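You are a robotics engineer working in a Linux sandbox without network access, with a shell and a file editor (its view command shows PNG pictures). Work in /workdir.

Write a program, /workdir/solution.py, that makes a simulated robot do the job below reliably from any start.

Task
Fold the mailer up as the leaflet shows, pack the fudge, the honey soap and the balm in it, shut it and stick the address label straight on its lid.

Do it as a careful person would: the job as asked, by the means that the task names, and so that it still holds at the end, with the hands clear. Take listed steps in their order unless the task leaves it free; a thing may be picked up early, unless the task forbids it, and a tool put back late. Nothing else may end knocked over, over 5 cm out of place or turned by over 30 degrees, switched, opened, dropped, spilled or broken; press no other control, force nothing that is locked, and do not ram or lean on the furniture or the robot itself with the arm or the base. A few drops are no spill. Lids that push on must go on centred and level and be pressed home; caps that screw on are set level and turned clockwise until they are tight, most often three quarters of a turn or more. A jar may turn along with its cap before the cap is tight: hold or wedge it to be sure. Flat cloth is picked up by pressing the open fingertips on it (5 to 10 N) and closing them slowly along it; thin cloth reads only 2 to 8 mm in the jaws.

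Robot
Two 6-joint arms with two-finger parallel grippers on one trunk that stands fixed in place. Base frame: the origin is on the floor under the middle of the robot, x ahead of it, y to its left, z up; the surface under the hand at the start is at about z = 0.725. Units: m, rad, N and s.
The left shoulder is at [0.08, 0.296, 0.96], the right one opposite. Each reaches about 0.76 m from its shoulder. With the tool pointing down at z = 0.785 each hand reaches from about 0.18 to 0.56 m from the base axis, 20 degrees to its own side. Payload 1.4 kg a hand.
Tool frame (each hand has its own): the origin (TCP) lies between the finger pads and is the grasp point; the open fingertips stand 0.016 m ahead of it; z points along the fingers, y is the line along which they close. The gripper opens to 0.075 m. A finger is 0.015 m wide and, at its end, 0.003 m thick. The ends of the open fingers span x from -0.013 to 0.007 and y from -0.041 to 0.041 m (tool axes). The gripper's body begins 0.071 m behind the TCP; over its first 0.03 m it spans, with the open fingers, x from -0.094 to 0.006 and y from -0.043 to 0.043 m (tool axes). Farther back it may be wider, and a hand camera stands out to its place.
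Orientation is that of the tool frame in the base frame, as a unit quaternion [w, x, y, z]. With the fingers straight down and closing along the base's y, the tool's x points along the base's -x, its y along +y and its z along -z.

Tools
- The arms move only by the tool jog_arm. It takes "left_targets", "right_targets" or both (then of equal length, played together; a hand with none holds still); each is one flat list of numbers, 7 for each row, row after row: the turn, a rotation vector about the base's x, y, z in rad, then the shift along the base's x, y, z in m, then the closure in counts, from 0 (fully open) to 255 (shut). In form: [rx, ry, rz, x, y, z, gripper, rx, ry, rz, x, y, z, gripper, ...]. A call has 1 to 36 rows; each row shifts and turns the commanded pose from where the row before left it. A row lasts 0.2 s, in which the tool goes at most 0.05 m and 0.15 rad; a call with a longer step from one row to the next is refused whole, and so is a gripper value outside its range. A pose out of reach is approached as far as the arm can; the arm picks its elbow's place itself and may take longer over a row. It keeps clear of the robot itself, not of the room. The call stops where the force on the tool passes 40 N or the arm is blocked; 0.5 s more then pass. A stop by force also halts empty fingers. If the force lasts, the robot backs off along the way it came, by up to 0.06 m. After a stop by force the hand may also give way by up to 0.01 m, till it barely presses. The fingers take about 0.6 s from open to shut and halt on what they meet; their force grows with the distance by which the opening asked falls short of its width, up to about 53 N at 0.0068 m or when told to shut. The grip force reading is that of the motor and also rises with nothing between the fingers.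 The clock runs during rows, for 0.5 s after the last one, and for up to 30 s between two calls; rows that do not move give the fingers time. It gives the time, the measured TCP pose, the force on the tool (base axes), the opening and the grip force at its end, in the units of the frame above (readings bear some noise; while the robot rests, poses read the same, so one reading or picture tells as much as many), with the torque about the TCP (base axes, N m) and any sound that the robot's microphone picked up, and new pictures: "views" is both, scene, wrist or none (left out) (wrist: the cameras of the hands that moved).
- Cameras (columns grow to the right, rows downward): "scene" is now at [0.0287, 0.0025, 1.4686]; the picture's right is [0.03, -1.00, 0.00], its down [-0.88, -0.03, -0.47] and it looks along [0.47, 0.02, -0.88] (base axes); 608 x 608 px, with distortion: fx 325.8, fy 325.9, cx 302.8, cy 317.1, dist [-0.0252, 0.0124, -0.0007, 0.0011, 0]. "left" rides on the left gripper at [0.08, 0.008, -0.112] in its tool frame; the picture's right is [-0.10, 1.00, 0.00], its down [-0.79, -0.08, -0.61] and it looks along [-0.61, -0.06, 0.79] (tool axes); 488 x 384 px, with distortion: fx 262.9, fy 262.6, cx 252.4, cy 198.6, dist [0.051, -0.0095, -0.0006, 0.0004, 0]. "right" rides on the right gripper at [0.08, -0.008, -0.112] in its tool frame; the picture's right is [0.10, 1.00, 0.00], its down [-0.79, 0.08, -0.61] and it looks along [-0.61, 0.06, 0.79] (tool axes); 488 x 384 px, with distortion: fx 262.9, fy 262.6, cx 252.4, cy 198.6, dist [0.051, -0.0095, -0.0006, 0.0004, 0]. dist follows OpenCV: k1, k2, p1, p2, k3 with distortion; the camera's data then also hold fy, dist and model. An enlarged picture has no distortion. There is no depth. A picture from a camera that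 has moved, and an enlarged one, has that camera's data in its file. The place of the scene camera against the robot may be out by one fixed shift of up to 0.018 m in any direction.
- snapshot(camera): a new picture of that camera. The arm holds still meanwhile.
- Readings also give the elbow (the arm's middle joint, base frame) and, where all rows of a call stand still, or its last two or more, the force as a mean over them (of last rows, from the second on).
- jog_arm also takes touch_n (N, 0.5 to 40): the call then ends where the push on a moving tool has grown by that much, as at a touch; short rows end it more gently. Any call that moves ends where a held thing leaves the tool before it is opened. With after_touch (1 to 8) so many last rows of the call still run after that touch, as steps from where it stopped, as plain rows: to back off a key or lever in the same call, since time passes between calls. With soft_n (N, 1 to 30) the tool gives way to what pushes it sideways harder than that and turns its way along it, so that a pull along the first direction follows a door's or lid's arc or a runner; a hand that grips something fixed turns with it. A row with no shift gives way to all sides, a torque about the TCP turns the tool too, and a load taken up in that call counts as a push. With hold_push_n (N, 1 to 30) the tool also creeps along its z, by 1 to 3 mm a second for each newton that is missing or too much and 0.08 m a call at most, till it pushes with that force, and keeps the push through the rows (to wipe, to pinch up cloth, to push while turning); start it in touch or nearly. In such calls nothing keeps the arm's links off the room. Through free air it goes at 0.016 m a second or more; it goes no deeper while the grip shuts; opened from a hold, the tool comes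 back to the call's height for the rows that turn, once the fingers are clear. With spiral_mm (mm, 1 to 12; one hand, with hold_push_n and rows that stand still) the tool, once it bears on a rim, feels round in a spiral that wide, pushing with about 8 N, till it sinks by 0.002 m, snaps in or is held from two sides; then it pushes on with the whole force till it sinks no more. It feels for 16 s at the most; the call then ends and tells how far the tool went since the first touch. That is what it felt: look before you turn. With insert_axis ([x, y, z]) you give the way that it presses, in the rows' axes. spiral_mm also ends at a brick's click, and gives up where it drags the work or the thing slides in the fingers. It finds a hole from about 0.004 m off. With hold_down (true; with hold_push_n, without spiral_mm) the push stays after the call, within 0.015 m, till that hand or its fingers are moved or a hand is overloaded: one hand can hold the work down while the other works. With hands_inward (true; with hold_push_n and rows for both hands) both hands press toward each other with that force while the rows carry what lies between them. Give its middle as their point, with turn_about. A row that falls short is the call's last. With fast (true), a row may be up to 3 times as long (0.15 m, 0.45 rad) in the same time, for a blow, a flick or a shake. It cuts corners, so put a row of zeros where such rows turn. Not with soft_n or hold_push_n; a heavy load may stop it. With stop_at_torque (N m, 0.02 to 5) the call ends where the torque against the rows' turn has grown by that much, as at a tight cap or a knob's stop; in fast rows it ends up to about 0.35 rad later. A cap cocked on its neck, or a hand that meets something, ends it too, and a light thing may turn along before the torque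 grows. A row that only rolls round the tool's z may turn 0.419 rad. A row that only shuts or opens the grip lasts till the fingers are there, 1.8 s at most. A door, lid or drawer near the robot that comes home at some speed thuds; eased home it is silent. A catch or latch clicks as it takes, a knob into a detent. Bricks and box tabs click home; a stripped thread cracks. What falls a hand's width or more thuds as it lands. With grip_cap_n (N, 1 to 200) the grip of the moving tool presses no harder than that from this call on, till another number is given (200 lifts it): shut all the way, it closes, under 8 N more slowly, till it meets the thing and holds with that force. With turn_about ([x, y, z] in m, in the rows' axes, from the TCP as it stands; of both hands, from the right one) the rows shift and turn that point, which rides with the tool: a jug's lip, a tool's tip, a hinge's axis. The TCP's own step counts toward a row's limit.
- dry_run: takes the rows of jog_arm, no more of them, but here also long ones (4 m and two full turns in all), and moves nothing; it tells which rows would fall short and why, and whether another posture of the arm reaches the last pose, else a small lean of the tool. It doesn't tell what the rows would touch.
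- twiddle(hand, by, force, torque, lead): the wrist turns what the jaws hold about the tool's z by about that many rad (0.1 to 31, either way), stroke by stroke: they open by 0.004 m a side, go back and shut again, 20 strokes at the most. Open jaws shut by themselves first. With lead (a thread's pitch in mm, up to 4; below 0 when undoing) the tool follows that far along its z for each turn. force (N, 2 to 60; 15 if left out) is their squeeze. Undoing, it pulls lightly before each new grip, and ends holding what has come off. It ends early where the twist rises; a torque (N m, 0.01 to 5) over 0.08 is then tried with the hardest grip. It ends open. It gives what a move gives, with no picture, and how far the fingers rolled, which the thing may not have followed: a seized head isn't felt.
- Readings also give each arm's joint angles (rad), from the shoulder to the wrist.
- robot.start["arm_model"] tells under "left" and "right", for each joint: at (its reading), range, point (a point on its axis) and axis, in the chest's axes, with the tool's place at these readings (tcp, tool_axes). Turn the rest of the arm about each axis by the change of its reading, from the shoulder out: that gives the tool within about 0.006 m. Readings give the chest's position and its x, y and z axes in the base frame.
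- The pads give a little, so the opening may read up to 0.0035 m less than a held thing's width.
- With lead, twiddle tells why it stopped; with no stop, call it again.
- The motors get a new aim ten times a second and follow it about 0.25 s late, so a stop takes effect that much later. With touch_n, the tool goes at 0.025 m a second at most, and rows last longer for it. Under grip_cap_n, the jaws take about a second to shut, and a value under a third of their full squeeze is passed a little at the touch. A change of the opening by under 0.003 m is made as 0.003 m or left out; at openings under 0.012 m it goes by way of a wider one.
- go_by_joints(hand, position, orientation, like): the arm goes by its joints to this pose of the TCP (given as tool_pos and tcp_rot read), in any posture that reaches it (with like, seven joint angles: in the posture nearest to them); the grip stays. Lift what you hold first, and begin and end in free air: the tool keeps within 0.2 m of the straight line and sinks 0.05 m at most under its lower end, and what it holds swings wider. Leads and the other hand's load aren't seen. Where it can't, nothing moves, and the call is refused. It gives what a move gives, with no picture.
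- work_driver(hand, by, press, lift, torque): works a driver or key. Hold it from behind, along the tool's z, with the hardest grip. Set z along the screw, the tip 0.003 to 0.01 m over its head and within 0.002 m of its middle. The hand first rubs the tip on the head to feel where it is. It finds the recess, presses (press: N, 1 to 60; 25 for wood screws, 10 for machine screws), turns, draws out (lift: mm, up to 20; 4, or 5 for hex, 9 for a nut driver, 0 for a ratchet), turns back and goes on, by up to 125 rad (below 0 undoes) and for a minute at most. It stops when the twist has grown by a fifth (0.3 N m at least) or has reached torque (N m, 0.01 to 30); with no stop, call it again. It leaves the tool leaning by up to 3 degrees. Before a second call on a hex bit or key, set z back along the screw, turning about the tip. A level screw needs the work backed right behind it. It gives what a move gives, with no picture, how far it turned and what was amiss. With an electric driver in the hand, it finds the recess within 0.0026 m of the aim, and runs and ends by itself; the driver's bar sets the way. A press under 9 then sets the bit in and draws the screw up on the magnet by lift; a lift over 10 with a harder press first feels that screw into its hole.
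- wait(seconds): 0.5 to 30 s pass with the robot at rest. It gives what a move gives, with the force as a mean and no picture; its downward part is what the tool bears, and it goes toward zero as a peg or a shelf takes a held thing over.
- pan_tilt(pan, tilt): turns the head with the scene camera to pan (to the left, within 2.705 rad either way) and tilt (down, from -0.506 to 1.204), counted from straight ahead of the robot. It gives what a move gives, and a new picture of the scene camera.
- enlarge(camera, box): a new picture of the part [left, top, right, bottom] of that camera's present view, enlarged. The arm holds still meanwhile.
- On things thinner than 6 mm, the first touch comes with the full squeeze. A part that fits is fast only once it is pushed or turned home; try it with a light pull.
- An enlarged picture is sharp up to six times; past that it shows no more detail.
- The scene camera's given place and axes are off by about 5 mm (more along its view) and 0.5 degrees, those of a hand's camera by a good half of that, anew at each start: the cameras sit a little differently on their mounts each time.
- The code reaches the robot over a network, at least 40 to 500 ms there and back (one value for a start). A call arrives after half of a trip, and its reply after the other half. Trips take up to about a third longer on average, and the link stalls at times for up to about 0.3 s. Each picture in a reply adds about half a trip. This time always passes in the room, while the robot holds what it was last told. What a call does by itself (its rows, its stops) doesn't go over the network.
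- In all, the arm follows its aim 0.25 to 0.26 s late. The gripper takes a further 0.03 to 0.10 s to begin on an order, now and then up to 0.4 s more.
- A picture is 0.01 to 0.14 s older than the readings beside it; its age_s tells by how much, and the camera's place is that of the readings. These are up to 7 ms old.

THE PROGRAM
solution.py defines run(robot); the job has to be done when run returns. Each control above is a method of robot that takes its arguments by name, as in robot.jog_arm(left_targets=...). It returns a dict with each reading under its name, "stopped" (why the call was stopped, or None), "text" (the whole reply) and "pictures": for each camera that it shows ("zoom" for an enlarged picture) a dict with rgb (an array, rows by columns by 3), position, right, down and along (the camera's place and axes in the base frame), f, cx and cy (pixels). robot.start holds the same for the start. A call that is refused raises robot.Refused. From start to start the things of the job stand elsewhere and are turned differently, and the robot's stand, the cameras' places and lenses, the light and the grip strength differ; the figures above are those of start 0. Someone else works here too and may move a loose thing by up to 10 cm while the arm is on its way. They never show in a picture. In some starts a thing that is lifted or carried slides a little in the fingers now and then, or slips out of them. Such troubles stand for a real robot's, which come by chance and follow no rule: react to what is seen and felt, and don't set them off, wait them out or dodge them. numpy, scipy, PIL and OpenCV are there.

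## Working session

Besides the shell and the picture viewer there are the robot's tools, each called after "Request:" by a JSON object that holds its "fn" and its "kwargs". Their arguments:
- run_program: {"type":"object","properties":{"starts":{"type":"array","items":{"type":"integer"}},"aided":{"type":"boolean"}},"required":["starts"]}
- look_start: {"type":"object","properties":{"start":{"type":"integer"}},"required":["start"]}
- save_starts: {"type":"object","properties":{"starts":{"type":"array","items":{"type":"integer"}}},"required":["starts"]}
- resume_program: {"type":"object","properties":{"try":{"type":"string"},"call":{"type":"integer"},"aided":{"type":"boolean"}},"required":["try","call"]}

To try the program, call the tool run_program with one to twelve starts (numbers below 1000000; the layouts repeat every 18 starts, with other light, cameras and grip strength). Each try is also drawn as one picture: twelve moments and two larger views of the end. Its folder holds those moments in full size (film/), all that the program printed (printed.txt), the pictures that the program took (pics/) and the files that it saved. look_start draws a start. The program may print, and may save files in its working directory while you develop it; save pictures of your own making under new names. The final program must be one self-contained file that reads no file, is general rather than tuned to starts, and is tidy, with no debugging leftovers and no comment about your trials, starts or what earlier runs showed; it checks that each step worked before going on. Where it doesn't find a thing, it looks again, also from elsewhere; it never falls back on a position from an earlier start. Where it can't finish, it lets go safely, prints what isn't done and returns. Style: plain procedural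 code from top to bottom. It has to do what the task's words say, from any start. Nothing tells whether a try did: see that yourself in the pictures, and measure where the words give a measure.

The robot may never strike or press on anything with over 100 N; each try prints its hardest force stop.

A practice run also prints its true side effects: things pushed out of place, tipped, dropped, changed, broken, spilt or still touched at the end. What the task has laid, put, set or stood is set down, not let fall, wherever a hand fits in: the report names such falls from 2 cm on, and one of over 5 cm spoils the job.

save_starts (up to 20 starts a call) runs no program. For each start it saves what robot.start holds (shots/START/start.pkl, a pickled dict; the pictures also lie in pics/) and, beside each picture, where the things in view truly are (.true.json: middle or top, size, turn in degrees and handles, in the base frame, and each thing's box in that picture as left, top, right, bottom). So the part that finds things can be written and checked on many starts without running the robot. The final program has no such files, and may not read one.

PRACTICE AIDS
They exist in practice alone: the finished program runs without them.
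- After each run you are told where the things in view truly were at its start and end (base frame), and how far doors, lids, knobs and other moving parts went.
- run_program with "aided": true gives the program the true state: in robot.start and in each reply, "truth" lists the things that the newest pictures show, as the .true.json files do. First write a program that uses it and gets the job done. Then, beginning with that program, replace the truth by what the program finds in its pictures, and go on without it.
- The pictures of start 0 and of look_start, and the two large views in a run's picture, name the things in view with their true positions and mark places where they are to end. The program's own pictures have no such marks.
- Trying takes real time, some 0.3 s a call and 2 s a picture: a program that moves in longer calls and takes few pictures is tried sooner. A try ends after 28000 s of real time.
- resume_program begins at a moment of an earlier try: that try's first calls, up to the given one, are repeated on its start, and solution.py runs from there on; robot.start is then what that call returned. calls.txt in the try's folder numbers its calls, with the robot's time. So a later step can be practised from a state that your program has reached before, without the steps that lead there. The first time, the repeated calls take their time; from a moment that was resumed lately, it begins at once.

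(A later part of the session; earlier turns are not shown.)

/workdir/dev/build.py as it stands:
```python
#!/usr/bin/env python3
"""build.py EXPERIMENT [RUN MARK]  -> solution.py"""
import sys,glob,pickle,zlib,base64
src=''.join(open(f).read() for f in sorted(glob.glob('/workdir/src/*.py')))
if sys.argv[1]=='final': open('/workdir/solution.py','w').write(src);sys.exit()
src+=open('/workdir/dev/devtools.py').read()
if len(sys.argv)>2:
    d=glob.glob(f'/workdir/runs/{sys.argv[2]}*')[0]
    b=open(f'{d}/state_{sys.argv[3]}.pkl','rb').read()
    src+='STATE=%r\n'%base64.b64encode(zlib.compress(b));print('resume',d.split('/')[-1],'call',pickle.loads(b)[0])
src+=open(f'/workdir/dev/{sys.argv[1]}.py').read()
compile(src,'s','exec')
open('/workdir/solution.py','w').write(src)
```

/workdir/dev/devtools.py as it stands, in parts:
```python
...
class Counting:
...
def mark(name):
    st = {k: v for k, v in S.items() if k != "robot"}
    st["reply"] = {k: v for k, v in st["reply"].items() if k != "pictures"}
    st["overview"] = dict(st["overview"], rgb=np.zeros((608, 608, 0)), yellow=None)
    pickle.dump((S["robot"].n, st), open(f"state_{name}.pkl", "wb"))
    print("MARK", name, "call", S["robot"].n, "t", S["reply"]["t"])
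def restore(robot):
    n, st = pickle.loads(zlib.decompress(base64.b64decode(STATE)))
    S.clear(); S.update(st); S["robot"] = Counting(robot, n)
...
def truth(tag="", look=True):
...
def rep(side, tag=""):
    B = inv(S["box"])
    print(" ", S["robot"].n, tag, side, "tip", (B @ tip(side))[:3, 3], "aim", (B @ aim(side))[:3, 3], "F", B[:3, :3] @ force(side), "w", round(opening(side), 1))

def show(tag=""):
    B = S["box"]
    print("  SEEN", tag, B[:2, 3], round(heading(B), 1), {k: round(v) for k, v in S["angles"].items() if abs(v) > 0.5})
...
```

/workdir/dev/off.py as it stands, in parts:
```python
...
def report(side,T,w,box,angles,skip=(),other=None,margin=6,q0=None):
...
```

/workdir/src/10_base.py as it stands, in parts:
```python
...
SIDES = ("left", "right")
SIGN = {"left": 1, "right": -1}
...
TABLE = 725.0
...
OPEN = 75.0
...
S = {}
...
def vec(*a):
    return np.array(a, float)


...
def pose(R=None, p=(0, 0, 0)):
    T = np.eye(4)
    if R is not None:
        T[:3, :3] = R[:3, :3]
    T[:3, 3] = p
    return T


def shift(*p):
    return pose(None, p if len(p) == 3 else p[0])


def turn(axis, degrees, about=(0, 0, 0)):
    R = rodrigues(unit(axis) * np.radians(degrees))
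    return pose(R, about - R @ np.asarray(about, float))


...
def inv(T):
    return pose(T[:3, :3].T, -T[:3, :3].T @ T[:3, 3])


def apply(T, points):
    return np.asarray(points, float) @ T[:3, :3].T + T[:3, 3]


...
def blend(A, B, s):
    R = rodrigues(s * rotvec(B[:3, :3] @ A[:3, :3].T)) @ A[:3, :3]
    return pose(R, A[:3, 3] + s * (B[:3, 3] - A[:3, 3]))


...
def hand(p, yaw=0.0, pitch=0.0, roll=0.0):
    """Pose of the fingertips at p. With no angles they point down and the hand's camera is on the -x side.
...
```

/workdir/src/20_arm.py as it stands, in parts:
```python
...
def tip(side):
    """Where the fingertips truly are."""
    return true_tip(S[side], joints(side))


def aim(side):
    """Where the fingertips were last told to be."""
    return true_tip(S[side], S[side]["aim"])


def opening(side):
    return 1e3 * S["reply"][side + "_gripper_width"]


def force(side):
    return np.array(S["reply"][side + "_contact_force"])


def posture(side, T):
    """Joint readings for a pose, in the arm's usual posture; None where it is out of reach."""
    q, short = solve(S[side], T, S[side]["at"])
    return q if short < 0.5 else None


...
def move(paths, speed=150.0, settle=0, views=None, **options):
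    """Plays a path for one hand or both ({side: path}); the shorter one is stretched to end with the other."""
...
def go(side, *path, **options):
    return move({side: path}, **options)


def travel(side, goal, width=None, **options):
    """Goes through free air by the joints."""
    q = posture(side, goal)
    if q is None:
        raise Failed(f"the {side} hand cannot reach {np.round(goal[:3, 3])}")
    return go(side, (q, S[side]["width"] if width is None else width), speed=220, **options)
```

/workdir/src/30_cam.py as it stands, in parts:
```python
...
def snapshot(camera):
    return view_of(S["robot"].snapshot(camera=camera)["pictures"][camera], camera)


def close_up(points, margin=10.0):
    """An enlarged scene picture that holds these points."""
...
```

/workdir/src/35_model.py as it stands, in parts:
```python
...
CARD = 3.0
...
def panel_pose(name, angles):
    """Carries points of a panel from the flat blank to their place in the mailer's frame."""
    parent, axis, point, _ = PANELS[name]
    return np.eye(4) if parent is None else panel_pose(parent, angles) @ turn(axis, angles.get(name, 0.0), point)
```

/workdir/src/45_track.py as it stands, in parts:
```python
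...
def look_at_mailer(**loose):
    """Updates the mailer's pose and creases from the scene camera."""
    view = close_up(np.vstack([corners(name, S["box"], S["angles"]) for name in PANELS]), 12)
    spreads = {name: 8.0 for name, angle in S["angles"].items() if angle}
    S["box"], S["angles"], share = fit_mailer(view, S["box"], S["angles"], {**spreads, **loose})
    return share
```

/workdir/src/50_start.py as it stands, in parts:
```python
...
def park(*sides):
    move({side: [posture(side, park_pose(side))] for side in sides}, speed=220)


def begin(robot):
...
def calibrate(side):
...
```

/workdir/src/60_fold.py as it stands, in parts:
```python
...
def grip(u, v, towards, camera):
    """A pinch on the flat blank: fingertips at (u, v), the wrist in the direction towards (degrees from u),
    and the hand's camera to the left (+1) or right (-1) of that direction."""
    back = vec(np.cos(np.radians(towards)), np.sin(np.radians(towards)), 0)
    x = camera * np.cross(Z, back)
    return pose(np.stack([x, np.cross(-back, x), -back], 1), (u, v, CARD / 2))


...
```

View /workdir/pics/m.png

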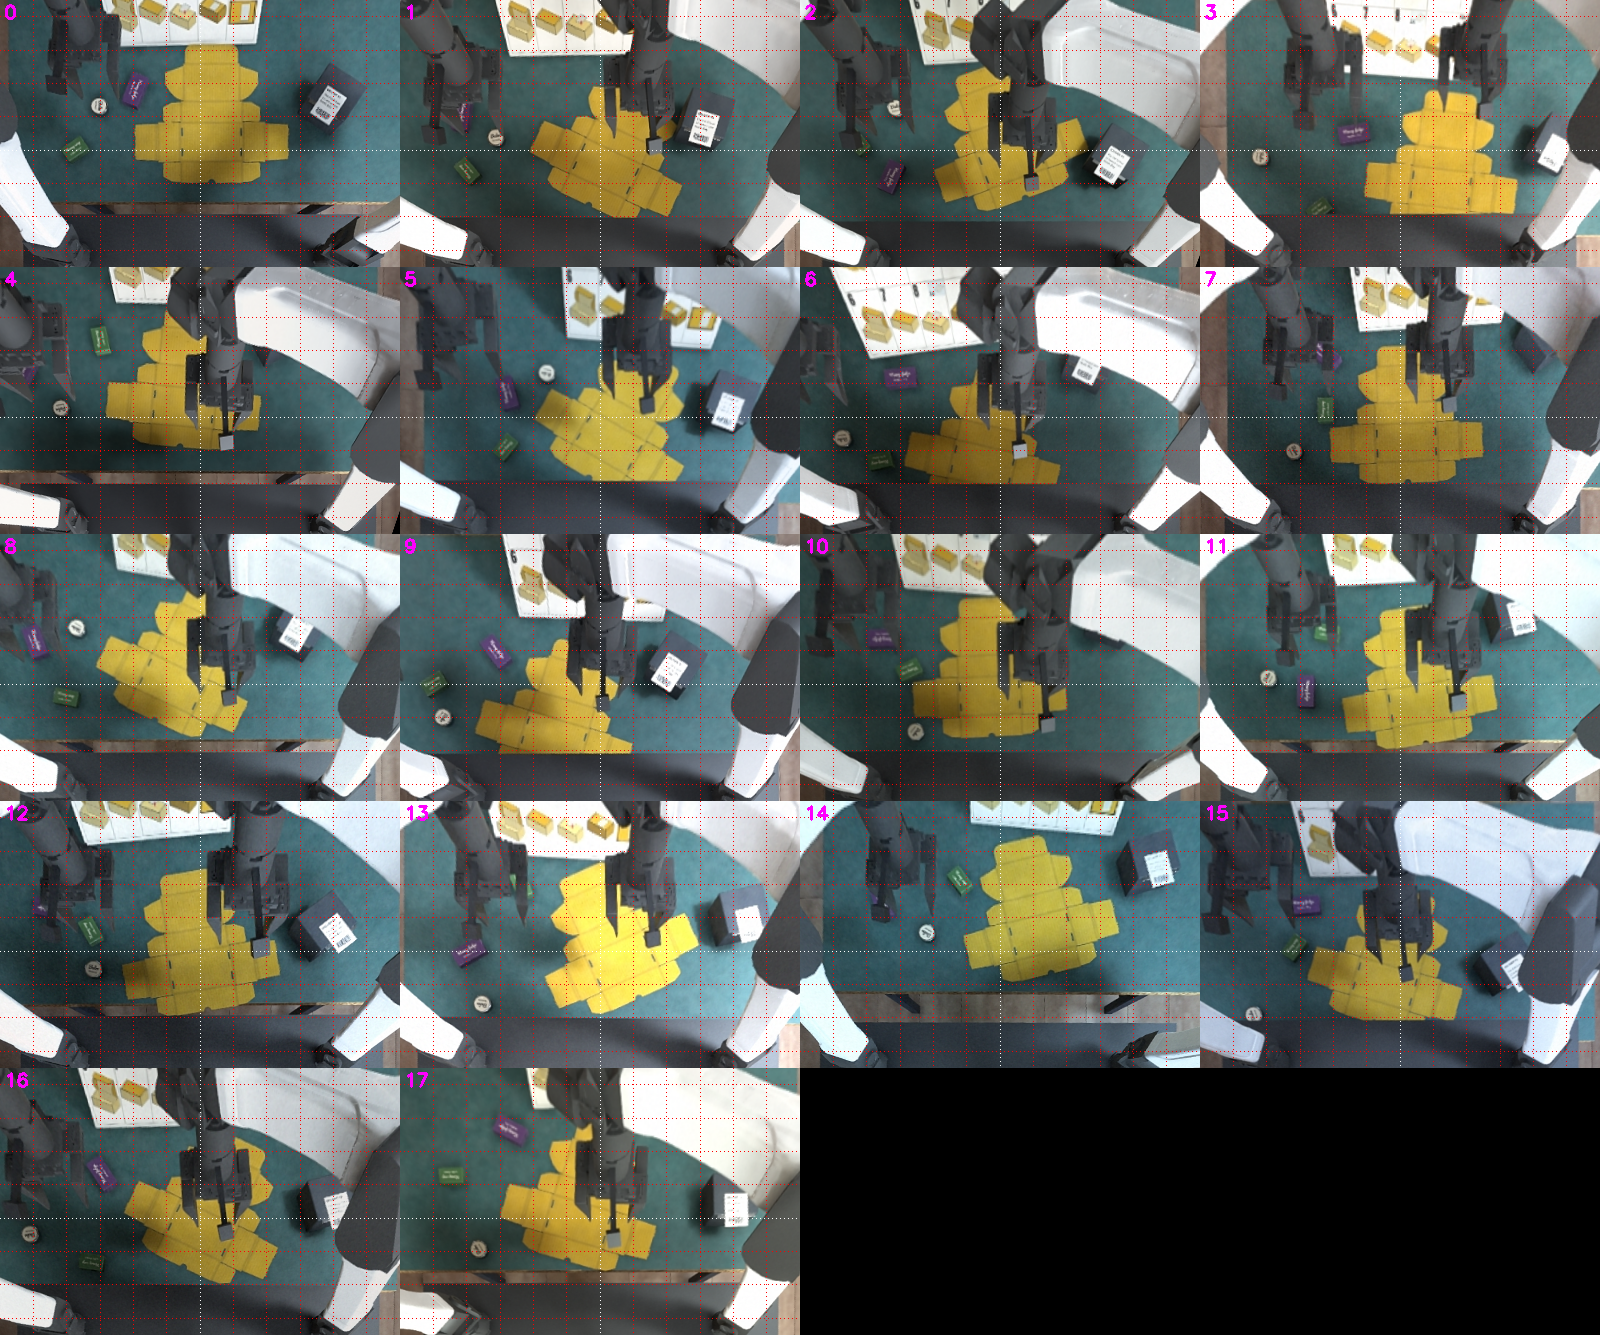

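```bash
cd /workdir
cat > dev/o1.py <<'E'
exec(open('/workdir/dev/off.py').read())
for bx,by,yaw in [(330,80,0),(370,80,0),(330,80,-15),(300,60,0)]:
  for lam,s,v in [(45,22,108),(35,35,110)]:
    box=shift(bx,by,TABLE)@turn(Z,yaw)
    G=grip(56.5+s,-v,-90+lam,-1)
    print('box',bx,by,yaw,'lam',lam)
    for beta in (25,35,45):
        B=box@turn(-Y,beta,(-118.7,0,0))
        print('  pitch',beta,report('right',B@G,60,B,{},skip=['right back ear'])[0])
    for th in (45,60,90,120,135,142):
        T=box@panel_pose('back',{'back':th})@G
        print('  th',th,report('right',T,3,box,{'back':th},skip=['right back ear','back'])[0])
E
python3 dev/o1.py
```

```text
box 330 80 0 lam 45
  pitch 25 UNREACH 110, j3:1, fB-right wing -1, plate-right wing -12, motor-right wing -3
  pitch 35 UNREACH 64, j4:1, fB-right wing -1, plate-lid 5, plate-right wing -12, motor-right wing -10
  pitch 45 j4:10, plate-right wing -7, motor-right wing -13
  th 45 j4:8, fA-right wing -0, fB-right wing 0, plate-right wing -7, motor-right wing -13
  th 60 j5:36, fA-right wing -0, fB-right wing 0, plate-right wing -7, motor-right wing -13
  th 90 j5:49, fA-right wing -0, fB-right wing 0, plate-right wing -7, motor-right wing -13
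  th 120 j3:31, fA-right wing -0, fB-right wing 0, plate-right wing -7, motor-right wing -13
  th 135 j4:13, fA-right wing 0, fB-right wing -0, plate-right wing -7, motor-right wing -13, wrist-robot 7, fore-robot 5
  th 142 UNREACH 5, j4:1, fA-right wing -1, plate-right wing -10, motor-right wing -13, wrist-robot -7, fore-robot -9
box 330 80 0 lam 35
  pitch 25 UNREACH 108, j4:1, fB-right wing -1, plate-right wing -5
  pitch 35 UNREACH 1, j4:1, plate-right wing -6, motor-right wing 5
  pitch 45 j4:21, plate-right wing -6, motor-right wing 5
  th 45 j4:21, fA-right wing -0, fB-right wing 0, plate-right wing -6, motor-right wing 5
  th 60 j5:28, fA-right wing -0, fB-right wing 0, plate-right wing -6, motor-right wing 5
  th 90 j5:40, fA-right wing -0, fB-right wing 0, plate-right wing -6, motor-right wing 5
  th 120 j3:28, fA-right wing -0, fB-right wing 0, plate-right wing -6, motor-right wing 5
  th 135 j4:3, fA-right wing -0, fB-right wing 0, plate-right wing -6, motor-right wing 5, wrist-robot 6, fore-robot 4
  th 142 UNREACH 60, j4:1, fA-table -20, fA-right outer -1, fA-right top -1, fA-right inner -1, fB-table -24, fB-right outer -1, fB-right top -1, fB-right inner -1, plate-table -8, plate-right wing -9, plate-right inner -5, cam-table -8, wrist-robot -9, fore-robot -11
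box 370 80 0 lam 45
  pitch 25 UNREACH 119, j4:9, fA-right wing 1, plate-right wing -12, motor-right wing -7
  pitch 35 UNREACH 86, j4:1, fB-right wing -1, plate-lid 4, plate-right wing -12, motor-right wing -5
  pitch 45 UNREACH 18, j4:1, plate-right wing -12, motor-right wing -15
  th 45 UNREACH 24, j4:1, fA-table -5, fB-table -2, fB-right wing -1, plate-right wing -12, motor-right wing -14, cam-table 3
  th 60 j4:27, fA-right wing -0, fB-right wing 0, plate-right wing -7, motor-right wing -13
  th 90 j5:48, fA-right wing -0, fB-right wing 0, plate-right wing -7, motor-right wing -13
  th 120 j3:40, fA-right wing -0, fB-right wing 0, plate-right wing -7, motor-right wing -13
  th 135 j4:21, fA-right wing -0, fB-right wing 0, plate-right wing -7, motor-right wing -13
  th 142 j4:8, fA-right wing -0, fB-right wing 0, plate-right wing -7, motor-right wing -13
box 370 80 0 lam 35
  pitch 25 UNREACH 91, j3:1, fB-right wing -1, plate-right wing -2, motor-right wing 4
  pitch 35 UNREACH 94, j4:1, fB-right wing -1, plate-right wing -5
  pitch 45 j4:9, plate-right wing -6, motor-right wing 5
  th 45 UNREACH 25, j4:1, fB-right wing -1, plate-right wing -8
  th 60 j5:28, fA-right wing -0, fB-right wing 0, plate-right wing -6, motor-right wing 5
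  th 90 j5:38, fA-right wing -0, fB-right wing 0, plate-right wing -6, motor-right wing 5
  th 120 j3:36, fA-right wing -0, fB-right wing 0, plate-right wing -6, motor-right wing 5
  th 135 j4:12, fA-right wing -0, fB-right wing 0, plate-right wing -6, motor-right wing 5
  th 142 UNREACH 4, j4:1, fA-right wing -1, plate-right wing -8, motor-right wing 4
box 330 80 -15 lam 45
  pitch 25 j4:15, plate-right wing -7, motor-right wing -13
  pitch 35 j5:22, plate-right wing -7, motor-right wing -13
  pitch 45 j5:28, plate-right wing -7, motor-right wing -13
  th 45 j5:28, fA-right wing -0, fB-right wing 0, plate-right wing -7, motor-right wing -13
  th 60 j5:37, fA-right wing -0, fB-right wing 0, plate-right wing -7, motor-right wing -13
  th 90 j3:40, fA-right wing -0, fB-right wing 0, plate-right wing -7, motor-right wing -13
  th 120 j3:24, fA-right wing -0, fB-right wing 0, plate-right wing -7, motor-right wing -13, wrist-robot 8, fore-robot 6
  th 135 j4:9, fA-right wing -0, fB-right wing 0, plate-right wing -7, motor-right wing -13, wrist-robot -34, fore-robot -36
  th 142 UNREACH 9, j4:1, fA-right wing -1, fB-right outer -0, plate-right wing -12, motor-right wing -12, wrist-robot -31, fore-robot -40
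box 330 80 -15 lam 35
  pitch 25 j5:12, plate-right wing -6, motor-right wing 5
  pitch 35 j5:17, plate-right wing -6, motor-right wing 5
  pitch 45 j5:23, plate-right wing -6, motor-right wing 5
  th 45 j5:22, fA-right wing -0, fB-right wing 0, plate-right wing -6, motor-right wing 5
  th 60 j5:31, fA-right wing -0, fB-right wing 0, plate-right wing -6, motor-right wing 5
  th 90 j3:33, fA-right wing -0, fB-right wing 0, plate-right wing -6, motor-right wing 5
  th 120 j4:14, fA-right wing -0, fB-right wing 0, plate-right wing -6, motor-right wing 5, wrist-robot -9, fore-robot -11
  th 135 UNREACH 51, j4:1, fA-table -9, fA-right wing -1, fA-right outer -1, fA-right top 0, fB-table -13, fB-right outer -1, fB-right top -1, fB-right inner -1, plate-right wing -7, plate-right inner 3, wrist-robot -38, fore-robot -40
  th 142 UNREACH 108, j4:1, fA-table -40, fA-right inner -1, fB-table -44, fB-right inner -1, plate-table -18, plate-right inner -3, cam-table 5, wrist-robot -30, fore-robot -40
box 300 60 0 lam 45
  pitch 25 UNREACH 142, j4:1, fB-lid -1, fB-right wing -1, plate-lid 5, plate-tuck 1, plate-right wing -7
  pitch 35 UNREACH 13, j4:1, plate-right wing -12, motor-right wing -14
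  pitch 45 j4:15, plate-right wing -7, motor-right wing -13
  th 45 j4:18, fA-right wing -0, fB-right wing 0, plate-right wing -7, motor-right wing -13
  th 60 j5:36, fA-right wing -0, fB-right wing 0, plate-right wing -7, motor-right wing -13
  th 90 j3:48, fA-right wing -0, fB-right wing 0, plate-right wing -7, motor-right wing -13
  th 120 j3:23, fA-right wing -0, fB-right wing 0, plate-right wing -7, motor-right wing -13
  th 135 j4:4, fA-right wing -0, fB-right wing 0, plate-right wing -7, motor-right wing -13, wrist-robot -22, fore-robot -24
  th 142 UNREACH 63, j4:1, fA-table -26, fA-right outer -1, fA-right top -1, fA-right inner -1, fB-table -31, fB-right outer -1, fB-right top -1, fB-right inner -1, plate-table -9, plate-right wing -12, plate-right outer 6, plate-right top 4, plate-right inner -5, wrist-robot -33, fore-robot -38
box 300 60 0 lam 35
  pitch 25 UNREACH 77, j4:1, fB-right wing -1, plate-right wing -5
  pitch 35 j4:6, plate-right wing -6, motor-right wing 5
  pitch 45 j5:23, plate-right wing -6, motor-right wing 5
  th 45 j5:24, fA-right wing -0, fB-right wing 0, plate-right wing -6, motor-right wing 5
  th 60 j5:28, fA-right wing -0, fB-right wing 0, plate-right wing -6, motor-right wing 5
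  th 90 j5:39, fA-right wing -0, fB-right wing 0, plate-right wing -6, motor-right wing 5
  th 120 j3:19, fA-right wing -0, fB-right wing 0, plate-right wing -6, motor-right wing 5
  th 135 UNREACH 47, j4:1, fA-table -7, fA-right wing -1, fA-right outer -1, fB-table -11, fB-right outer -1, fB-right top -0, plate-right wing -11, plate-right inner 5, cam-table 1, wrist-robot -26, fore-robot -28
  th 142 UNREACH 135, j4:1, fA-table -51, fA-right inner -1, fB-table -54, plate-table -19, cam-table -13, wrist-robot -38, fore-robot -40
```

```bash
cd /workdir; cat > dev/o1.py <<'E'
exec(open('/workdir/dev/off.py').read())
print(np.degrees(S['left']['range']))
for bx,by,yaw in [(300,0,0),(330,0,0),(330,60,0),(330,60,20),(360,60,0),(400,0,0)]:
  for pitch in (0,10,20):
    box=shift(bx,by,TABLE)@turn(Z,yaw)
    foot=box@hand((180,72,3),0,pitch)
    out=[]
    for a in (0,20,40):
        T=turn(box[:3,0],a,foot[:3,3])@foot@shift(0,32,0)
        out.append(report('left',T,64,box,None)[0])
    print(bx,by,yaw,'pitch',pitch,out)
E
python3 dev/o1.py
```

```text
[[-148.  173.]
 [ -88.  118.]
 [   2.  175.]
 [ -88.   88.]
 [   2.  178.]
 [-118.  118.]]
300 0 0 pitch 0 ['j4:30', 'UNREACH 8, j4:1, fA-table -4', 'UNREACH 48, j4:1, fA-table -14']
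300 0 0 pitch 10 ['j4:49', 'j4:26', 'UNREACH 18, j4:1, fA-table -7']
300 0 0 pitch 20 ['j4:66', 'j4:46', 'j4:14']
330 0 0 pitch 0 ['j4:17', 'UNREACH 21, j4:1, fA-table -4', 'UNREACH 51, j4:1, fA-table -12']
330 0 0 pitch 10 ['j4:42', 'j4:14', 'UNREACH 30, j4:1, fA-table -7']
330 0 0 pitch 20 ['j4:61', 'j4:41', 'UNREACH 9, j4:13']
330 60 0 pitch 0 ['j4:27', 'UNREACH 8, j4:1', 'UNREACH 37, j3:1, fA-table -12']
330 60 0 pitch 10 ['j4:48', 'j4:31', 'UNREACH 12, j4:1, fA-table -4']
330 60 0 pitch 20 ['j4:67', 'j4:52', 'j4:29']
330 60 20 pitch 0 ['j4:43', 'j4:20', 'UNREACH 52, j4:1, fA-table -21']
330 60 20 pitch 10 ['j4:58', 'j4:35', 'UNREACH 1, j4:1']
330 60 20 pitch 20 ['j3:68', 'j4:50', 'j4:20']
360 60 0 pitch 0 ['UNREACH 5, j4:14', 'UNREACH 24, j4:1, fA-table -2', 'UNREACH 44, j4:1, fA-table -11']
360 60 0 pitch 10 ['j4:41', 'j4:20', 'UNREACH 23, j4:1, fA-table -4']
360 60 0 pitch 20 ['j4:61', 'j4:46', 'j4:20']
400 0 0 pitch 0 ['UNREACH 56, j3:1', 'UNREACH 76, j4:1, fA-table -3', 'UNREACH 89, j4:1, fA-table -10']
400 0 0 pitch 10 ['UNREACH 19, j3:1', 'UNREACH 51, j3:1, fA-table -1', 'UNREACH 76, j3:1, fA-table -4']
400 0 0 pitch 20 ['j4:45', 'UNREACH 16, j3:3', 'UNREACH 55, j3:1']
```

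```bash
cd /workdir
cat > dev/o1.py <<'E'
exec(open('/workdir/dev/off.py').read())
def side_angles(eps,set_=30):
    d=(eps-set_)/3
    return {'left outer':d,'left top':set_/2+d,'left inner':set_/2+d}
for bx,by,yaw in [(280,0,0),(330,0,0),(330,70,0),(380,0,0)]:
  for lam,u in [(25,-28)]:
    box=shift(bx,by,TABLE)@turn(Z,yaw)
    G=grip(u,196,90+lam,1)
    print('box',bx,by,yaw,'lam',lam)
    q=None
    for beta,eps in [(0,45),(20,40),(45,30),(70,15),(90,0),(110,-12),(130,-25),(142,-30)]:
        ang={**side_angles(eps,max(0,min(30,eps))),'back':beta}
        B=box@inv(panel_pose('back',ang))
        T=B@panel_pose('left inner',ang)@G
        other=(box@hand((100,-55,3),90,10),0) if beta<=80 else (B@hand((-45,-20,0),0,0)@np.eye(4),0)
        if beta>80: other=(shift(apply(B,(-45,-20,0)))@hand((0,0,0),30,25),0)
        m,q=report('left',T,3,B,ang,skip=['left inner'],other=other,q0=q)
        print('  beta',beta,m,np.degrees(q).round(),'| R:',report('right',*other,B,ang,skip=['back','floor'])[0])
E
python3 dev/o1.py
```

```text
box 280 0 0 lam 25
  beta 0 j3:3, wrist-robot -27, fore-robot 11, other 186 fA/plate [ -6.  22. 172. -43.  47.  16.] | R: j4:57
  beta 20 j3:23, cam-robot -16, wrist-robot 11, other 176 fA/plate [ -8.  19. 152.   1.  44.  16.] | R: j4:57
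  beta 45 j5:38, other 167 fA/plate [-11.  34. 130.  31.  40.  19.] | R: j4:57
  beta 70 j5:32, other 163 fA/plate [-14.  46. 118.  47.  34.  32.] | R: j4:57
  beta 90 j5:27, other 192 fA/plate [-16.  47. 120.  43.  29.  56.] | R: j3:60, fA-front -1, fB-front -1, plate-front -3
  beta 110 j5:28, other 191 fB/plate [-15.  43. 125.  36.  30.  85.] | R: j4:66, fA-front -1, fB-front -1
  beta 130 j6:1, other 182 fB/plate [-12.  35. 128.  31.  36. 117.] | R: j4:67, fA-front 1
  beta 142 UNREACH 33, j6:1, other 172 fB/plate [-10.  36. 122.  38.  40. 117.] | R: j4:69
box 330 0 0 lam 25
  beta 0 j3:15, other 186 fA/plate [ -4.  24. 160. -35.  48.  18.] | R: j4:49
  beta 20 j3:34, other 176 fA/plate [ -6.  25. 141.   5.  45.  18.] | R: j4:49
  beta 45 j5:37, other 167 fA/plate [ -9.  39. 117.  36.  39.  22.] | R: j4:49
  beta 70 j5:31, other 163 fA/plate [-12.  51. 104.  52.  33.  35.] | R: j4:49
  beta 90 j5:26, other 192 fA/plate [-14.  52. 108.  47.  28.  60.] | R: j4:64, fA-front -1, fB-front -1, plate-front -3
  beta 110 j5:27, other 191 fB/plate [-13.  48. 112.  40.  29.  89.] | R: j4:62, fA-front -1, fB-front -1
  beta 130 UNREACH 9, j6:1, other 181 fB/plate [-10.  41. 115.  36.  36. 117.] | R: j4:62, fA-front 1
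  beta 142 UNREACH 38, j6:1, other 172 fB/plate [ -8.  43. 109.  44.  40. 117.] | R: j4:63
box 330 70 0 lam 25
  beta 0 j3:23, wrist-robot 9, other 186 fA/plate [-23.  24. 152.  -9.  41.  -6.] | R: j4:41
  beta 20 j5:42, other 176 fA/plate [-21.  29. 132.  24.  44.  -2.] | R: j4:41
  beta 45 j4:35, other 167 fA/plate [-21.  45. 108.  53.  43.   5.] | R: j4:41
  beta 70 j4:18, other 163 fA/plate [-23.  58.  93.  70.  39.  20.] | R: j4:41
  beta 90 j4:20, other 192 fA/plate [-25.  59.  95.  68.  35.  43.] | R: j4:57, fA-front -1, fB-front -1, plate-front -3
  beta 110 j4:26, other 191 fB/plate [-24.  55. 100.  62.  35.  71.] | R: j4:55, fA-front -1, fB-front -1
  beta 130 j6:15, other 182 fB/plate [-22.  47. 104.  55.  39. 103.] | R: j4:54, fA-front 1
  beta 142 j6:2, other 176 fB/plate [-19.  48.  99.  59.  44. 116.] | R: j4:55
box 380 0 0 lam 25
  beta 0 j3:26, other 186 fA/plate [ -3.  28. 149. -28.  48.  19.] | R: j4:39
  beta 20 j5:43, other 176 fA/plate [ -5.  31. 128.  10.  45.  20.] | R: j4:39
  beta 45 j5:37, other 167 fA/plate [ -8.  46. 103.  42.  39.  24.] | R: j4:39
  beta 70 j4:29, other 163 fA/plate [-11.  58.  89.  59.  32.  38.] | R: j4:39
  beta 90 j5:26, other 192 fA/plate [-12.  58.  93.  53.  28.  63.] | R: j4:60, fA-front -1, fB-front -1, plate-front -3
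  beta 110 j6:25, other 191 fB/plate [-11.  54.  98.  45.  29.  93.] | R: j4:57, fA-front -1, fB-front -1
  beta 130 UNREACH 15, j6:1, other 180 fB/plate [ -9.  48. 101.  42.  35. 117.] | R: j4:56, fA-front 1
  beta 142 UNREACH 42, j6:1, other 171 fB/plate [ -7.  50.  93.  51.  39. 117.] | R: j4:56
```

```bash
cd /workdir; cat > src/60_fold.py <<'E'


# ---------------------------------------------------------------- ways of handling card

def rest_angle(greatest):
    """Where a crease comes back to after it has been held at this angle."""
    return 0.626 * greatest - 4.0


def finger_at(T, finger, width):
    """The hand's pose that brings the inner tip of one finger (+1 on the tool's y side, else -1) to T."""
    return T @ shift(0, -finger * width / 2, 0)


def pause(seconds):
    S["reply"] = S["robot"].wait(seconds=seconds)


def steer(side, goal, axes=(1, 1, 1), rounds=2, most=25.0, **options):
    """Leads the soft arm on until its fingertips are truly at the goal along these axes."""
    for _ in range(rounds):
        miss = (goal[:3, 3] - tip(side)[:3, 3]) * axes
        if np.linalg.norm(miss) < 0.7:
            break
        go(side, shift(miss * min(1, most / np.linalg.norm(miss))) @ aim(side), speed=50, **options)


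def on(name, local, **angles):
    """The place of something given on the flat blank, when it moves with this panel."""
    return S["box"] @ panel_pose(name, {**S["angles"], **angles}) @ local


def grip(u, v, towards, camera):
    """A pinch on the flat blank: fingertips at (u, v), the wrist in the direction towards (degrees from u),
    and the hand's camera to the left (+1) or right (-1) of that direction."""
    back = vec(np.cos(np.radians(towards)), np.sin(np.radians(towards)), 0)
    x = camera * np.cross(Z, back)
    return pose(np.stack([x, np.cross(-back, x), -back], 1), (u, v, CARD / 2))


def bear_down(side, spot, load):
    """From just above a spot, sets the fingertips on it and presses with about this force."""
    steer(side, shift(0, 0, 5) @ spot)
    free = force(side)[2]
    go(side, shift(0, 0, -5 - load / 6) @ aim(side), speed=40, settle=2)
    for _ in range(3):
        missing = load - (force(side)[2] - free)
        rep(side, f"bear {free:.1f}")
        if abs(missing) < 0.2 * load:
            break
        go(side, shift(0, 0, -np.clip(missing / 4, -2, 3)) @ aim(side), speed=40, settle=2)


def ease_off(*sides, rise=60):
    """Lets the arms' springs relax and lifts the hands."""
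    move({side: [shift(0, 0, aim(side)[2, 3] - tip(side)[2, 3]) @ tip(side), shift(0, 0, 8) @ tip(side)] for side in sides}, speed=40)
    move({side: [shift(0, 0, rise) @ aim(side)] for side in sides}, speed=200)


def drag(goal, spots):
    """Slides the mailer over the table under the fingertips of both hands."""
    move({side: [(posture(side, S["box"] @ shift(0, 0, 90) @ spots[side]), 0.0)] for side in SIDES}, speed=220)
    move({side: [S["box"] @ shift(0, 0, 5) @ spots[side]] for side in SIDES}, speed=150, settle=1)
    for side in SIDES:
        bear_down(side, S["box"] @ spots[side], 9)
    carry = goal @ inv(S["box"])
    ends = {side: carry @ tip(side) for side in SIDES}
    move({side: [shift(ends[side][:3, 3] - tip(side)[:3, 3]) @ aim(side)] for side in SIDES}, speed=60, settle=1)
    for _ in range(2):
        move({side: [shift((ends[side][:3, 3] - tip(side)[:3, 3]) * (1, 1, 0)) @ aim(side)] for side in SIDES}, speed=60, settle=1)
    for side in SIDES: rep(side, "dragged")
    ease_off(*SIDES)
    S["box"] = blend(S["box"], goal, 0.85)


def prise(side, heel, yaw, finger, span, stroke, squeeze=9.0, load=20.0):
    """One stroke that raises a panel: a fingertip stands at heel, the other closes on the edge and the hand rolls over."""
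    foot = S["box"] @ hand((*heel, CARD), yaw)
    axis = np.cross(finger * foot[:3, 1], Z)
    foot = turn(axis, -1.5, foot[:3, 3]) @ foot
    spot = finger_at(foot, -finger, OPEN)
    go(side, (shift(0, 0, 45) @ spot, OPEN), shift(0, 0, 5) @ spot, speed=150, settle=1, grip_cap_n=200)
    bear_down(side, spot, load)
    foot = shift(aim(side)[:3, 3] - spot[:3, 3]) @ foot
    go(side, (finger_at(foot, -finger, span), span - 25), grip_cap_n=squeeze, settle=3); w0 = opening(side)
    rolled = [turn(axis, a, foot[:3, 3]) @ foot for a in np.linspace(0, stroke, int(stroke / 6) + 2)]
    go(side, *[finger_at(T, -finger, span) for T in rolled], speed=100); print("   w", w0, opening(side), S["reply"][side + "_gripper_force"], force(side), end=""); truth()
    pause(3); print("   w", opening(side), end=""); truth("held")
    go(side, (finger_at(rolled[-1], -finger, OPEN), OPEN), grip_cap_n=200, speed=40)
    go(side, shift(0, 0, 15) @ aim(side), speed=60)
    go(side, shift(0, 0, 60) @ spot, speed=120)
E
cat > dev/x3.py <<'E'
def run(robot):
    robot = Counting(robot, 0)
    begin(robot)
    for s in SIDES: calibrate(s)
    show(); truth(); mark("cal")
    goal = shift(335, 10, TABLE) @ turn(Z, 8)
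    for _ in range(2):
        drag(goal, {s: hand((30, SIGN[s] * 125, CARD), 0) for s in SIDES})
        park(*SIDES)
        print(look_at_mailer()); show(); truth()
    mark("dragged")
    s = "left"
    travel(s, S["box"] @ hand((0, 190, 100), 0), OPEN)
    for stroke in (24, 40):
        th = S["angles"].get("left inner", 0)
        prise(s, (0, 158), 0, 1, 5 + 61 * np.cos(np.radians(th)), stroke)
        go(s, shift(0, 120, 60) @ aim(s))
        print(look_at_mailer(**{"left inner": 20})); show(); truth("free")
    mark("side")
E
python3 dev/build.py x3
```

```text
(no output)
```

Request:
{"fn": "run_program", "kwargs": {"starts": [0], "aided": true}}

```text
start 0: the program ran to its end; ended at 161 s after 98 calls; force stops 0; side effects: none; picture: runs/024_start0/film.png
truly, at the start (base frame, m): mailer middle [0.406, -0.031, 0.726], turned -90.0 degrees; fudge middle [0.55, 0.192, 0.734], turned 158.0 degrees; mailer inside top [0.41, -0.031, 0.728], turned -90.0 degrees; honey soap middle [0.38, 0.367, 0.734], turned -55.0 degrees; balm middle [0.502, 0.295, 0.734], turned 175.0 degrees; address label middle [0.464, -0.336, 0.8], turned -123.0 degrees; mailer left inner wall middle [0.405, 0.164, 0.726], turned to 0.0 degrees (shut 90.0, open 0.0); mailer left wall top middle [0.405, 0.129, 0.726], turned to 0.0 degrees (shut 90.0, open 0.0); mailer left outer wall middle [0.406, 0.094, 0.726], turned to -0.0 degrees (shut 90.0, open 0.0); label feeder middle [0.498, -0.358, 0.762], turned -123.0 degrees; mailer left front ear middle [0.319, 0.084, 0.726], turned to -0.0 degrees (shut 90.0, open 0.0); mailer left back ear middle [0.492, 0.085, 0.726], turned to 0.0 degrees (shut 90.0, open 0.0); mailer left lid wing middle [0.58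, 0.075, 0.726], turned to 0.0 degrees (shut 90.0, open 0.0); mailer front wall middle [0.318, -0.031, 0.726], turned to 0.0 degrees (shut 90.0, open 0.0); mailer right inner wall middle [0.406, -0.225, 0.726], turned to 0.0 degrees (shut 90.0, open 0.0); mailer back wall middle [0.494, -0.03, 0.726], turned to -0.0 degrees (shut 90.0, open 0.0)
truly, at the end (base frame, m): mailer middle [0.318, 0.01, 0.727], turned -83.0 degrees; fudge middle [0.55, 0.192, 0.734], turned 158.0 degrees; mailer inside top [0.322, 0.01, 0.728], turned -83.0 degrees; honey soap middle [0.38, 0.367, 0.734], turned -55.0 degrees; balm middle [0.502, 0.295, 0.734], turned 175.0 degrees; address label middle [0.464, -0.336, 0.8], turned -123.0 degrees; mailer left inner wall middle [0.295, 0.202, 0.729], turned to 4.4 degrees (shut 90.0, open 0.0); mailer left wall top middle [0.299, 0.168, 0.727], turned to -0.2 degrees (shut 90.0, open 0.0); mailer left outer wall middle [0.303, 0.134, 0.727], turned to 0.0 degrees (shut 90.0, open 0.0); mailer left back ear middle [0.391, 0.134, 0.727], turned to 0.2 degrees (shut 90.0, open 0.0); mailer left front ear middle [0.219, 0.114, 0.727], turned to 0.1 degrees (shut 90.0, open 0.0); mailer left lid wing middle [0.479, 0.135, 0.727], turned to 0.0 degrees (shut 90.0, open 0.0); label feeder middle [0.498, -0.358, 0.762], turned -123.0 degrees; mailer back wall middle [0.406, 0.02, 0.727], turned to -0.0 degrees (shut 90.0, open 0.0); mailer front wall middle [0.231, 0.0, 0.727], turned to 0.2 degrees (shut 90.0, open 0.0); mailer lid middle [0.491, 0.03, 0.726], turned to 0.0 degrees (shut 90.0, open 0.0)
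truly, parts that move: mailer left inner wall turns from 90 (shut) to 0 (open) degrees: 0 at the start, -0.1 to 4.4 on the way, 4.4 at the end; mailer left wall top turns from 90 (shut) to 0 (open) degrees: 0 at the start, -0.5 to 1.2 on the way, -0.2 at the end; mailer left outer wall turns from 90 (shut) to 0 (open) degrees: -0 at the start, -0.1 to -0 on the way, 0 at the end; mailer left front ear turns from 90 (shut) to 0 (open) degrees: -0 at the start, -0 to 0.1 on the way, 0.1 at the end; mailer left back ear turns from 90 (shut) to 0 (open) degrees: 0 at the start, 0 to 0.2 on the way, 0.2 at the end; mailer left lid wing turns from 90 (shut) to 0 (open) degrees: 0 at the start, 0 to 0 on the way, 0 at the end; mailer front wall turns from 90 (shut) to 0 (open) degrees: 0 at the start, 0 to 0.2 on the way, 0.2 at the end; mailer right inner wall turns from 90 (shut) to 0 (open) degrees: 0 at the start, 0 to 0 on the way, -0 at the end
31, 726],-90,0
MARK cal call 24 t 60.6
  28 bear 0.9 left tip [ 29.3 125.6   2.7] aim [ 30.3 125.6   0.4] F [-3.9  2.   4.3] w 0.0
  29 bear 0.9 left tip [ 29.4 124.6   2.6] aim [ 30.3 125.6  -1. ] F [-3.7  1.5  6.6] w 0.0
  30 bear 0.9 left tip [ 29.2 124.3   2.7] aim [ 30.3 125.6  -1.8] F [-3.3  2.3  7. ] w 0.0
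  34 bear -1.4 right tip [  29.1 -125.1    2.2] aim [  30.8 -126.7    1.9] F [-3.3 -1.1  1.5] w 0.0
  35 bear -1.4 right tip [  29.5 -125.     2.2] aim [  30.8 -126.7    0.3] F [1.8 1.9 4. ] w 0.0
  36 bear -1.4 right tip [  29.6 -125.6    1.8] aim [  30.8 -126.7   -0.6] F [-2.7 -0.9  5.8] w 0.0
  40 dragged left tip [-80.3 168.1   1.3] aim [-117.9  194.1   -2.5] F [ 7.9 -4.2 16.5] w 0.0
  40 dragged right tip [-50.1 -74.3   1.7] aim [-51.2 -72.6  -1. ] F [-2.1 -1.   3.2] w 0.0
0.8864864864864865
  SEEN  [342.   5.] 6.2 {}
T 45  box[321, 6, 727],-84,0 Lt=1
  50 bear 0.8 left tip [ 29.3 125.2   2.9] aim [ 30.9 125.4   0.4] F [-0.3  0.4  7.3] w 0.0
  51 bear 0.8 left tip [ 29.7 125.    2.6] aim [ 30.9 125.4  -0.2] F [-1.4  0.2 10.5] w 0.0
  54 bear 1.9 right tip [  30.  -125.3    2.1] aim [  29.5 -126.5    0.5] F [-1.1  0.6  3.5] w 0.0
  55 bear 1.9 right tip [  30.2 -124.3    2. ] aim [  29.5 -126.5   -1.4] F [-3.3 -1.3  5.7] w 0.0
  56 bear 1.9 right tip [  29.4 -125.1    1.2] aim [  29.5 -126.5   -2.7] F [-2.9 -0.5  8.1] w 0.0
  60 dragged left tip [ 23.2 128.    2. ] aim [  4.5 143.9  -0.2] F [ 5.  -4.4 12.4] w 0.0
  60 dragged right tip [  27.5 -120.     1. ] aim [  23.8 -111.3   -3.4] F [ 0.9 -5.1 11.8] w 0.0
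0.8460176991150442
  SEEN  [340.4   6. ] 6.5 {}
T 65  box[319, 7, 727],-83,0 Lt=1
MARK dragged call 65 t 115.5
  70 bear -0.3 left tip [ -1.2 195.3   1.9] aim [  0.1 194.8  -0.1] F [-0.5  2.8 10.5] w 74.9
  71 bear -0.3 left tip [ -0.9 194.9   1.5] aim [  0.1 194.8  -2.4] F [ 0.3  3.3 20.5] w 74.7
   w 68.2 49.6 0.1 [-1.1  1.   8. ]T 74  box[318, 10, 727],-84,0
   w 40.099999999999994T 76 held box[318, 12, 727],-84,0
0.8709677419354839
  SEEN  [338.6   9.2] 6.4 {'left inner': 4}
T 82 free box[318, 11, 727],-84,0
  86 bear -0.1 left tip [ -0.6 195.9   1.8] aim [  1.2 196.2  -0.8] F [-0.6  1.1 14.1] w 74.9
  87 bear -0.1 left tip [ -0.8 195.8   1.4] aim [  1.2 196.2  -2.3] F [-0.3  1.1 20.5] w 74.9
   w 68.6 52.8 0.0 [ 2.2 -1.7  3.5]T 90  box[318, 11, 727],-83,0 Li=4
   w 40.9T 92 held box[318, 11, 727],-83,0 Li=4
0.8581560283687943
  SEEN  [338.9   8.3] 6.6 {'left inner': 7}
T 98 free box[318, 10, 727],-83,0 Li=4
MARK side call 98 t 159.8
```

```bash
cd /workdir; cat > dev/x4.py <<'E'
def ang(name):
    close_up(apply(S["box"], [(-130, -200, 0), (-130, 200, 0), (200, 200, 150), (200, -200, 150)]))
    return S["robot"].fresh.get("mailer " + name, {}).get("now")
def trial(side, heel, yaw, finger, span, squeeze, load, tag):
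    foot = S["box"] @ hand((*heel, CARD), yaw)
    axis = np.cross(finger * foot[:3, 1], Z)
    foot = turn(axis, -2.5, foot[:3, 3]) @ foot
    spot = finger_at(foot, -finger, OPEN)
    go(side, (shift(0, 0, 25) @ spot, OPEN), shift(0, 0, 5) @ spot, speed=150, settle=1, grip_cap_n=200)
    bear_down(side, spot, load)
    foot = shift(aim(side)[:3, 3] - spot[:3, 3]) @ foot
    def st(t):
        B = inv(S["box"]) @ tip(side); w = opening(side)
        print("   ", t, "A", apply(B, (0, -finger * w / 2, 0)), "B", apply(B, (0, finger * w / 2, 0)), f"w {w:.1f} gf", S["reply"][side + "_gripper_force"], "F", force(side), "ang", ang(f"{side} inner wall"))
    st("down")
    go(side, (finger_at(foot, -finger, span), span - 25), grip_cap_n=squeeze, settle=5); st("closed")
    v = snapshot(side); cv2.imwrite(tag + ".png", cv2.resize(v["rgb"].astype(np.uint8)[100:280, 100:400, ::-1], None, fx=3, fy=3))
    for a in (2, 4, 7, 12, 20):
        T = turn(axis, a, foot[:3, 3]) @ foot
        go(side, finger_at(T, -finger, span), speed=100); st(a)
        if opening(side) < span - 8: break
    go(side, (finger_at(T, -finger, OPEN), OPEN), grip_cap_n=200, speed=40)
    go(side, shift(0, 0, 15) @ aim(side), speed=60)
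    go(side, shift(0, 0, 60) @ spot, speed=120)
def run(robot):
    restore(robot)
    s = "left"
    travel(s, S["box"] @ hand((0, 190, 100), 0), OPEN)
    trial(s, (0, 158), 0, 1, 66, 9, 20, "a")
    trial(s, (0, 158), 0, 1, 66, 16, 20, "b")
E
python3 dev/build.py x4 024 dragged
```

```text
resume 024_start0 call 65
```

Request:
{"fn": "resume_program", "kwargs": {"try": "024_start0", "call": 65, "aided": true}}

```text
start 0: the program ran to its end; ended at 151 s after 38 calls; force stops 0; side effects: none; picture: runs/025_start0/film.png
truly, at the start (base frame, m): mailer middle [0.406, -0.031, 0.726], turned -90.0 degrees; fudge middle [0.55, 0.192, 0.734], turned 158.0 degrees; mailer inside top [0.41, -0.031, 0.728], turned -90.0 degrees; honey soap middle [0.38, 0.367, 0.734], turned -55.0 degrees; balm middle [0.502, 0.295, 0.734], turned 175.0 degrees; address label middle [0.464, -0.336, 0.8], turned -123.0 degrees; mailer left inner wall middle [0.405, 0.164, 0.726], turned to 0.0 degrees (shut 90.0, open 0.0); mailer left wall top middle [0.405, 0.129, 0.726], turned to 0.0 degrees (shut 90.0, open 0.0); mailer left outer wall middle [0.406, 0.094, 0.726], turned to -0.0 degrees (shut 90.0, open 0.0); label feeder middle [0.498, -0.358, 0.762], turned -123.0 degrees; mailer left front ear middle [0.319, 0.084, 0.726], turned to -0.0 degrees (shut 90.0, open 0.0); mailer left back ear middle [0.492, 0.085, 0.726], turned to 0.0 degrees (shut 90.0, open 0.0); mailer left lid wing middle [0.58, 0.075, 0.726], turned to 0.0 degrees (shut 90.0, open 0.0); mailer front wall middle [0.318, -0.031, 0.726], turned to 0.0 degrees (shut 90.0, open 0.0); mailer right inner wall middle [0.406, -0.225, 0.726], turned to 0.0 degrees (shut 90.0, open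 0.0); mailer back wall middle [0.494, -0.03, 0.726], turned to -0.0 degrees (shut 90.0, open 0.0)
truly, at the end (base frame, m): mailer middle [0.318, 0.008, 0.727], turned -84.0 degrees; fudge middle [0.55, 0.192, 0.734], turned 158.0 degrees; mailer inside top [0.322, 0.008, 0.728], turned -84.0 degrees; honey soap middle [0.38, 0.367, 0.734], turned -55.0 degrees; balm middle [0.502, 0.295, 0.734], turned 175.0 degrees; address label middle [0.464, -0.336, 0.8], turned -123.0 degrees; mailer left inner wall middle [0.296, 0.201, 0.727], turned to 0.3 degrees (shut 90.0, open 0.0); mailer left wall top middle [0.3, 0.167, 0.727], turned to -0.2 degrees (shut 90.0, open 0.0); mailer left outer wall middle [0.304, 0.132, 0.727], turned to 0.0 degrees (shut 90.0, open 0.0); mailer left back ear middle [0.391, 0.132, 0.727], turned to 0.1 degrees (shut 90.0, open 0.0); mailer left front ear middle [0.219, 0.112, 0.727], turned to 0.1 degrees (shut 90.0, open 0.0); mailer left lid wing middle [0.48, 0.132, 0.727], turned to 0.0 degrees (shut 90.0, open 0.0); mailer back wall middle [0.405, 0.018, 0.727], turned to -0.0 degrees (shut 90.0, open 0.0); mailer front wall middle [0.231, -0.002, 0.727], turned to 0.2 degrees (shut 90.0, open 0.0); mailer lid middle [0.491, 0.027, 0.727], turned to 0.0 degrees (shut 90.0, open 0.0); mailer right outer wall middle [0.332, -0.116, 0.727], turned to -0.0 degrees (shut 90.0, open 0.0)
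truly, parts that move: mailer left inner wall turns from 90 (shut) to 0 (open) degrees: 0 at the start, -0.6 to 13 on the way, 0.3 at the end; mailer left wall top turns from 90 (shut) to 0 (open) degrees: 0 at the start, -0.2 to 9.3 on the way, -0.2 at the end; mailer left outer wall turns from 90 (shut) to 0 (open) degrees: -0 at the start, -0.1 to -0 on the way, 0 at the end; mailer left front ear turns from 90 (shut) to 0 (open) degrees: -0 at the start, -0 to 0.1 on the way, 0.1 at the end; mailer left back ear turns from 90 (shut) to 0 (open) degrees: 0 at the start, 0 to 0.1 on the way, 0.1 at the end; mailer left lid wing turns from 90 (shut) to 0 (open) degrees: 0 at the start, 0 to 0 on the way, 0 at the end; mailer front wall turns from 90 (shut) to 0 (open) degrees: 0 at the start, 0 to 0.2 on the way, 0.2 at the end; mailer right inner wall turns from 90 (shut) to 0 (open) degrees: 0 at the start, 0 to 0 on the way, -0 at the end
  68 bear 1.4 left tip [ -1.5 197.    1.8] aim [ -0.  195.5  -2. ] F [-1.6 -1.3 18.1] w 74.7
    down A [ -1.5 159.7   3.1] B [ -1.5 234.3   0.6] w 74.7 gf 0.1 F [-1.4 -1.5 18.1] ang -0.0
    closed A [ -2.9 161.2   2.5] B [ -2.5 228.1   0.5] w 66.9 gf 11.6 F [-0.5  4.3 16.8] ang -0.0
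    2 A [ -3.5 161.2   2.2] B [ -3.1 227.9   1.9] w 66.7 gf 11.7 F [ 1.   5.4 17.9] ang 0.5
    4 A [ -2.8 161.1   2.5] B [ -2.5 227.7   4.8] w 66.7 gf 11.2 F [ 0.1  5.8 17.1] ang 2.2
    7 A [ -2.3 161.1   2.9] B [ -2.  227.3   8.5] w 66.5 gf 10.0 F [ 0.5  4.5 17.4] ang 4.0
    12 A [ -3.3 161.5   2.6] B [ -2.8 226.7  14.3] w 66.3 gf 9.4 F [ 0.7  3.8 16.6] ang 7.2
    20 A [ -3.2 163.9   3.7] B [ -2.4 223.5  23.8] w 62.9 gf 7.7 F [ 3.3 -0.7 11.8] ang 13.0
  88 bear 1.6 left tip [ -0.7 196.5   1.5] aim [  0.8 195.3  -1.3] F [ 0.2 -0.2 20.9] w 74.7
    down A [ -0.6 159.2   2.8] B [ -0.8 233.9   0.3] w 74.7 gf 0.1 F [ 0.2 -0.2 20.9] ang -0.6
    closed A [ -1.2 161.1   2.5] B [ -1.  229.3   0.4] w 68.2 gf 14.9 F [ 1.2  6.5 18.8] ang -0.6
    2 A [ -1.4 161.    2.8] B [ -0.9 229.    2.8] w 68.0 gf 13.8 F [ 1.3  6.1 17.2] ang 0.4
    4 A [ -1.8 160.9   2.4] B [ -1.3 228.9   4.8] w 68.0 gf 13.4 F [ 1.1  6.1 17. ] ang 1.8
    7 A [ -1.6 163.    2.8] B [ -1.  228.6   9.2] w 65.9 gf 15.6 F [ 0.9  4.6 17. ] ang 4.2
    12 A [ -2.1 170.4   3.8] B [ -0.9 227.1  15.1] w 57.8 gf 15.5 F [-0.9  4.5 10.6] ang 12.4
```

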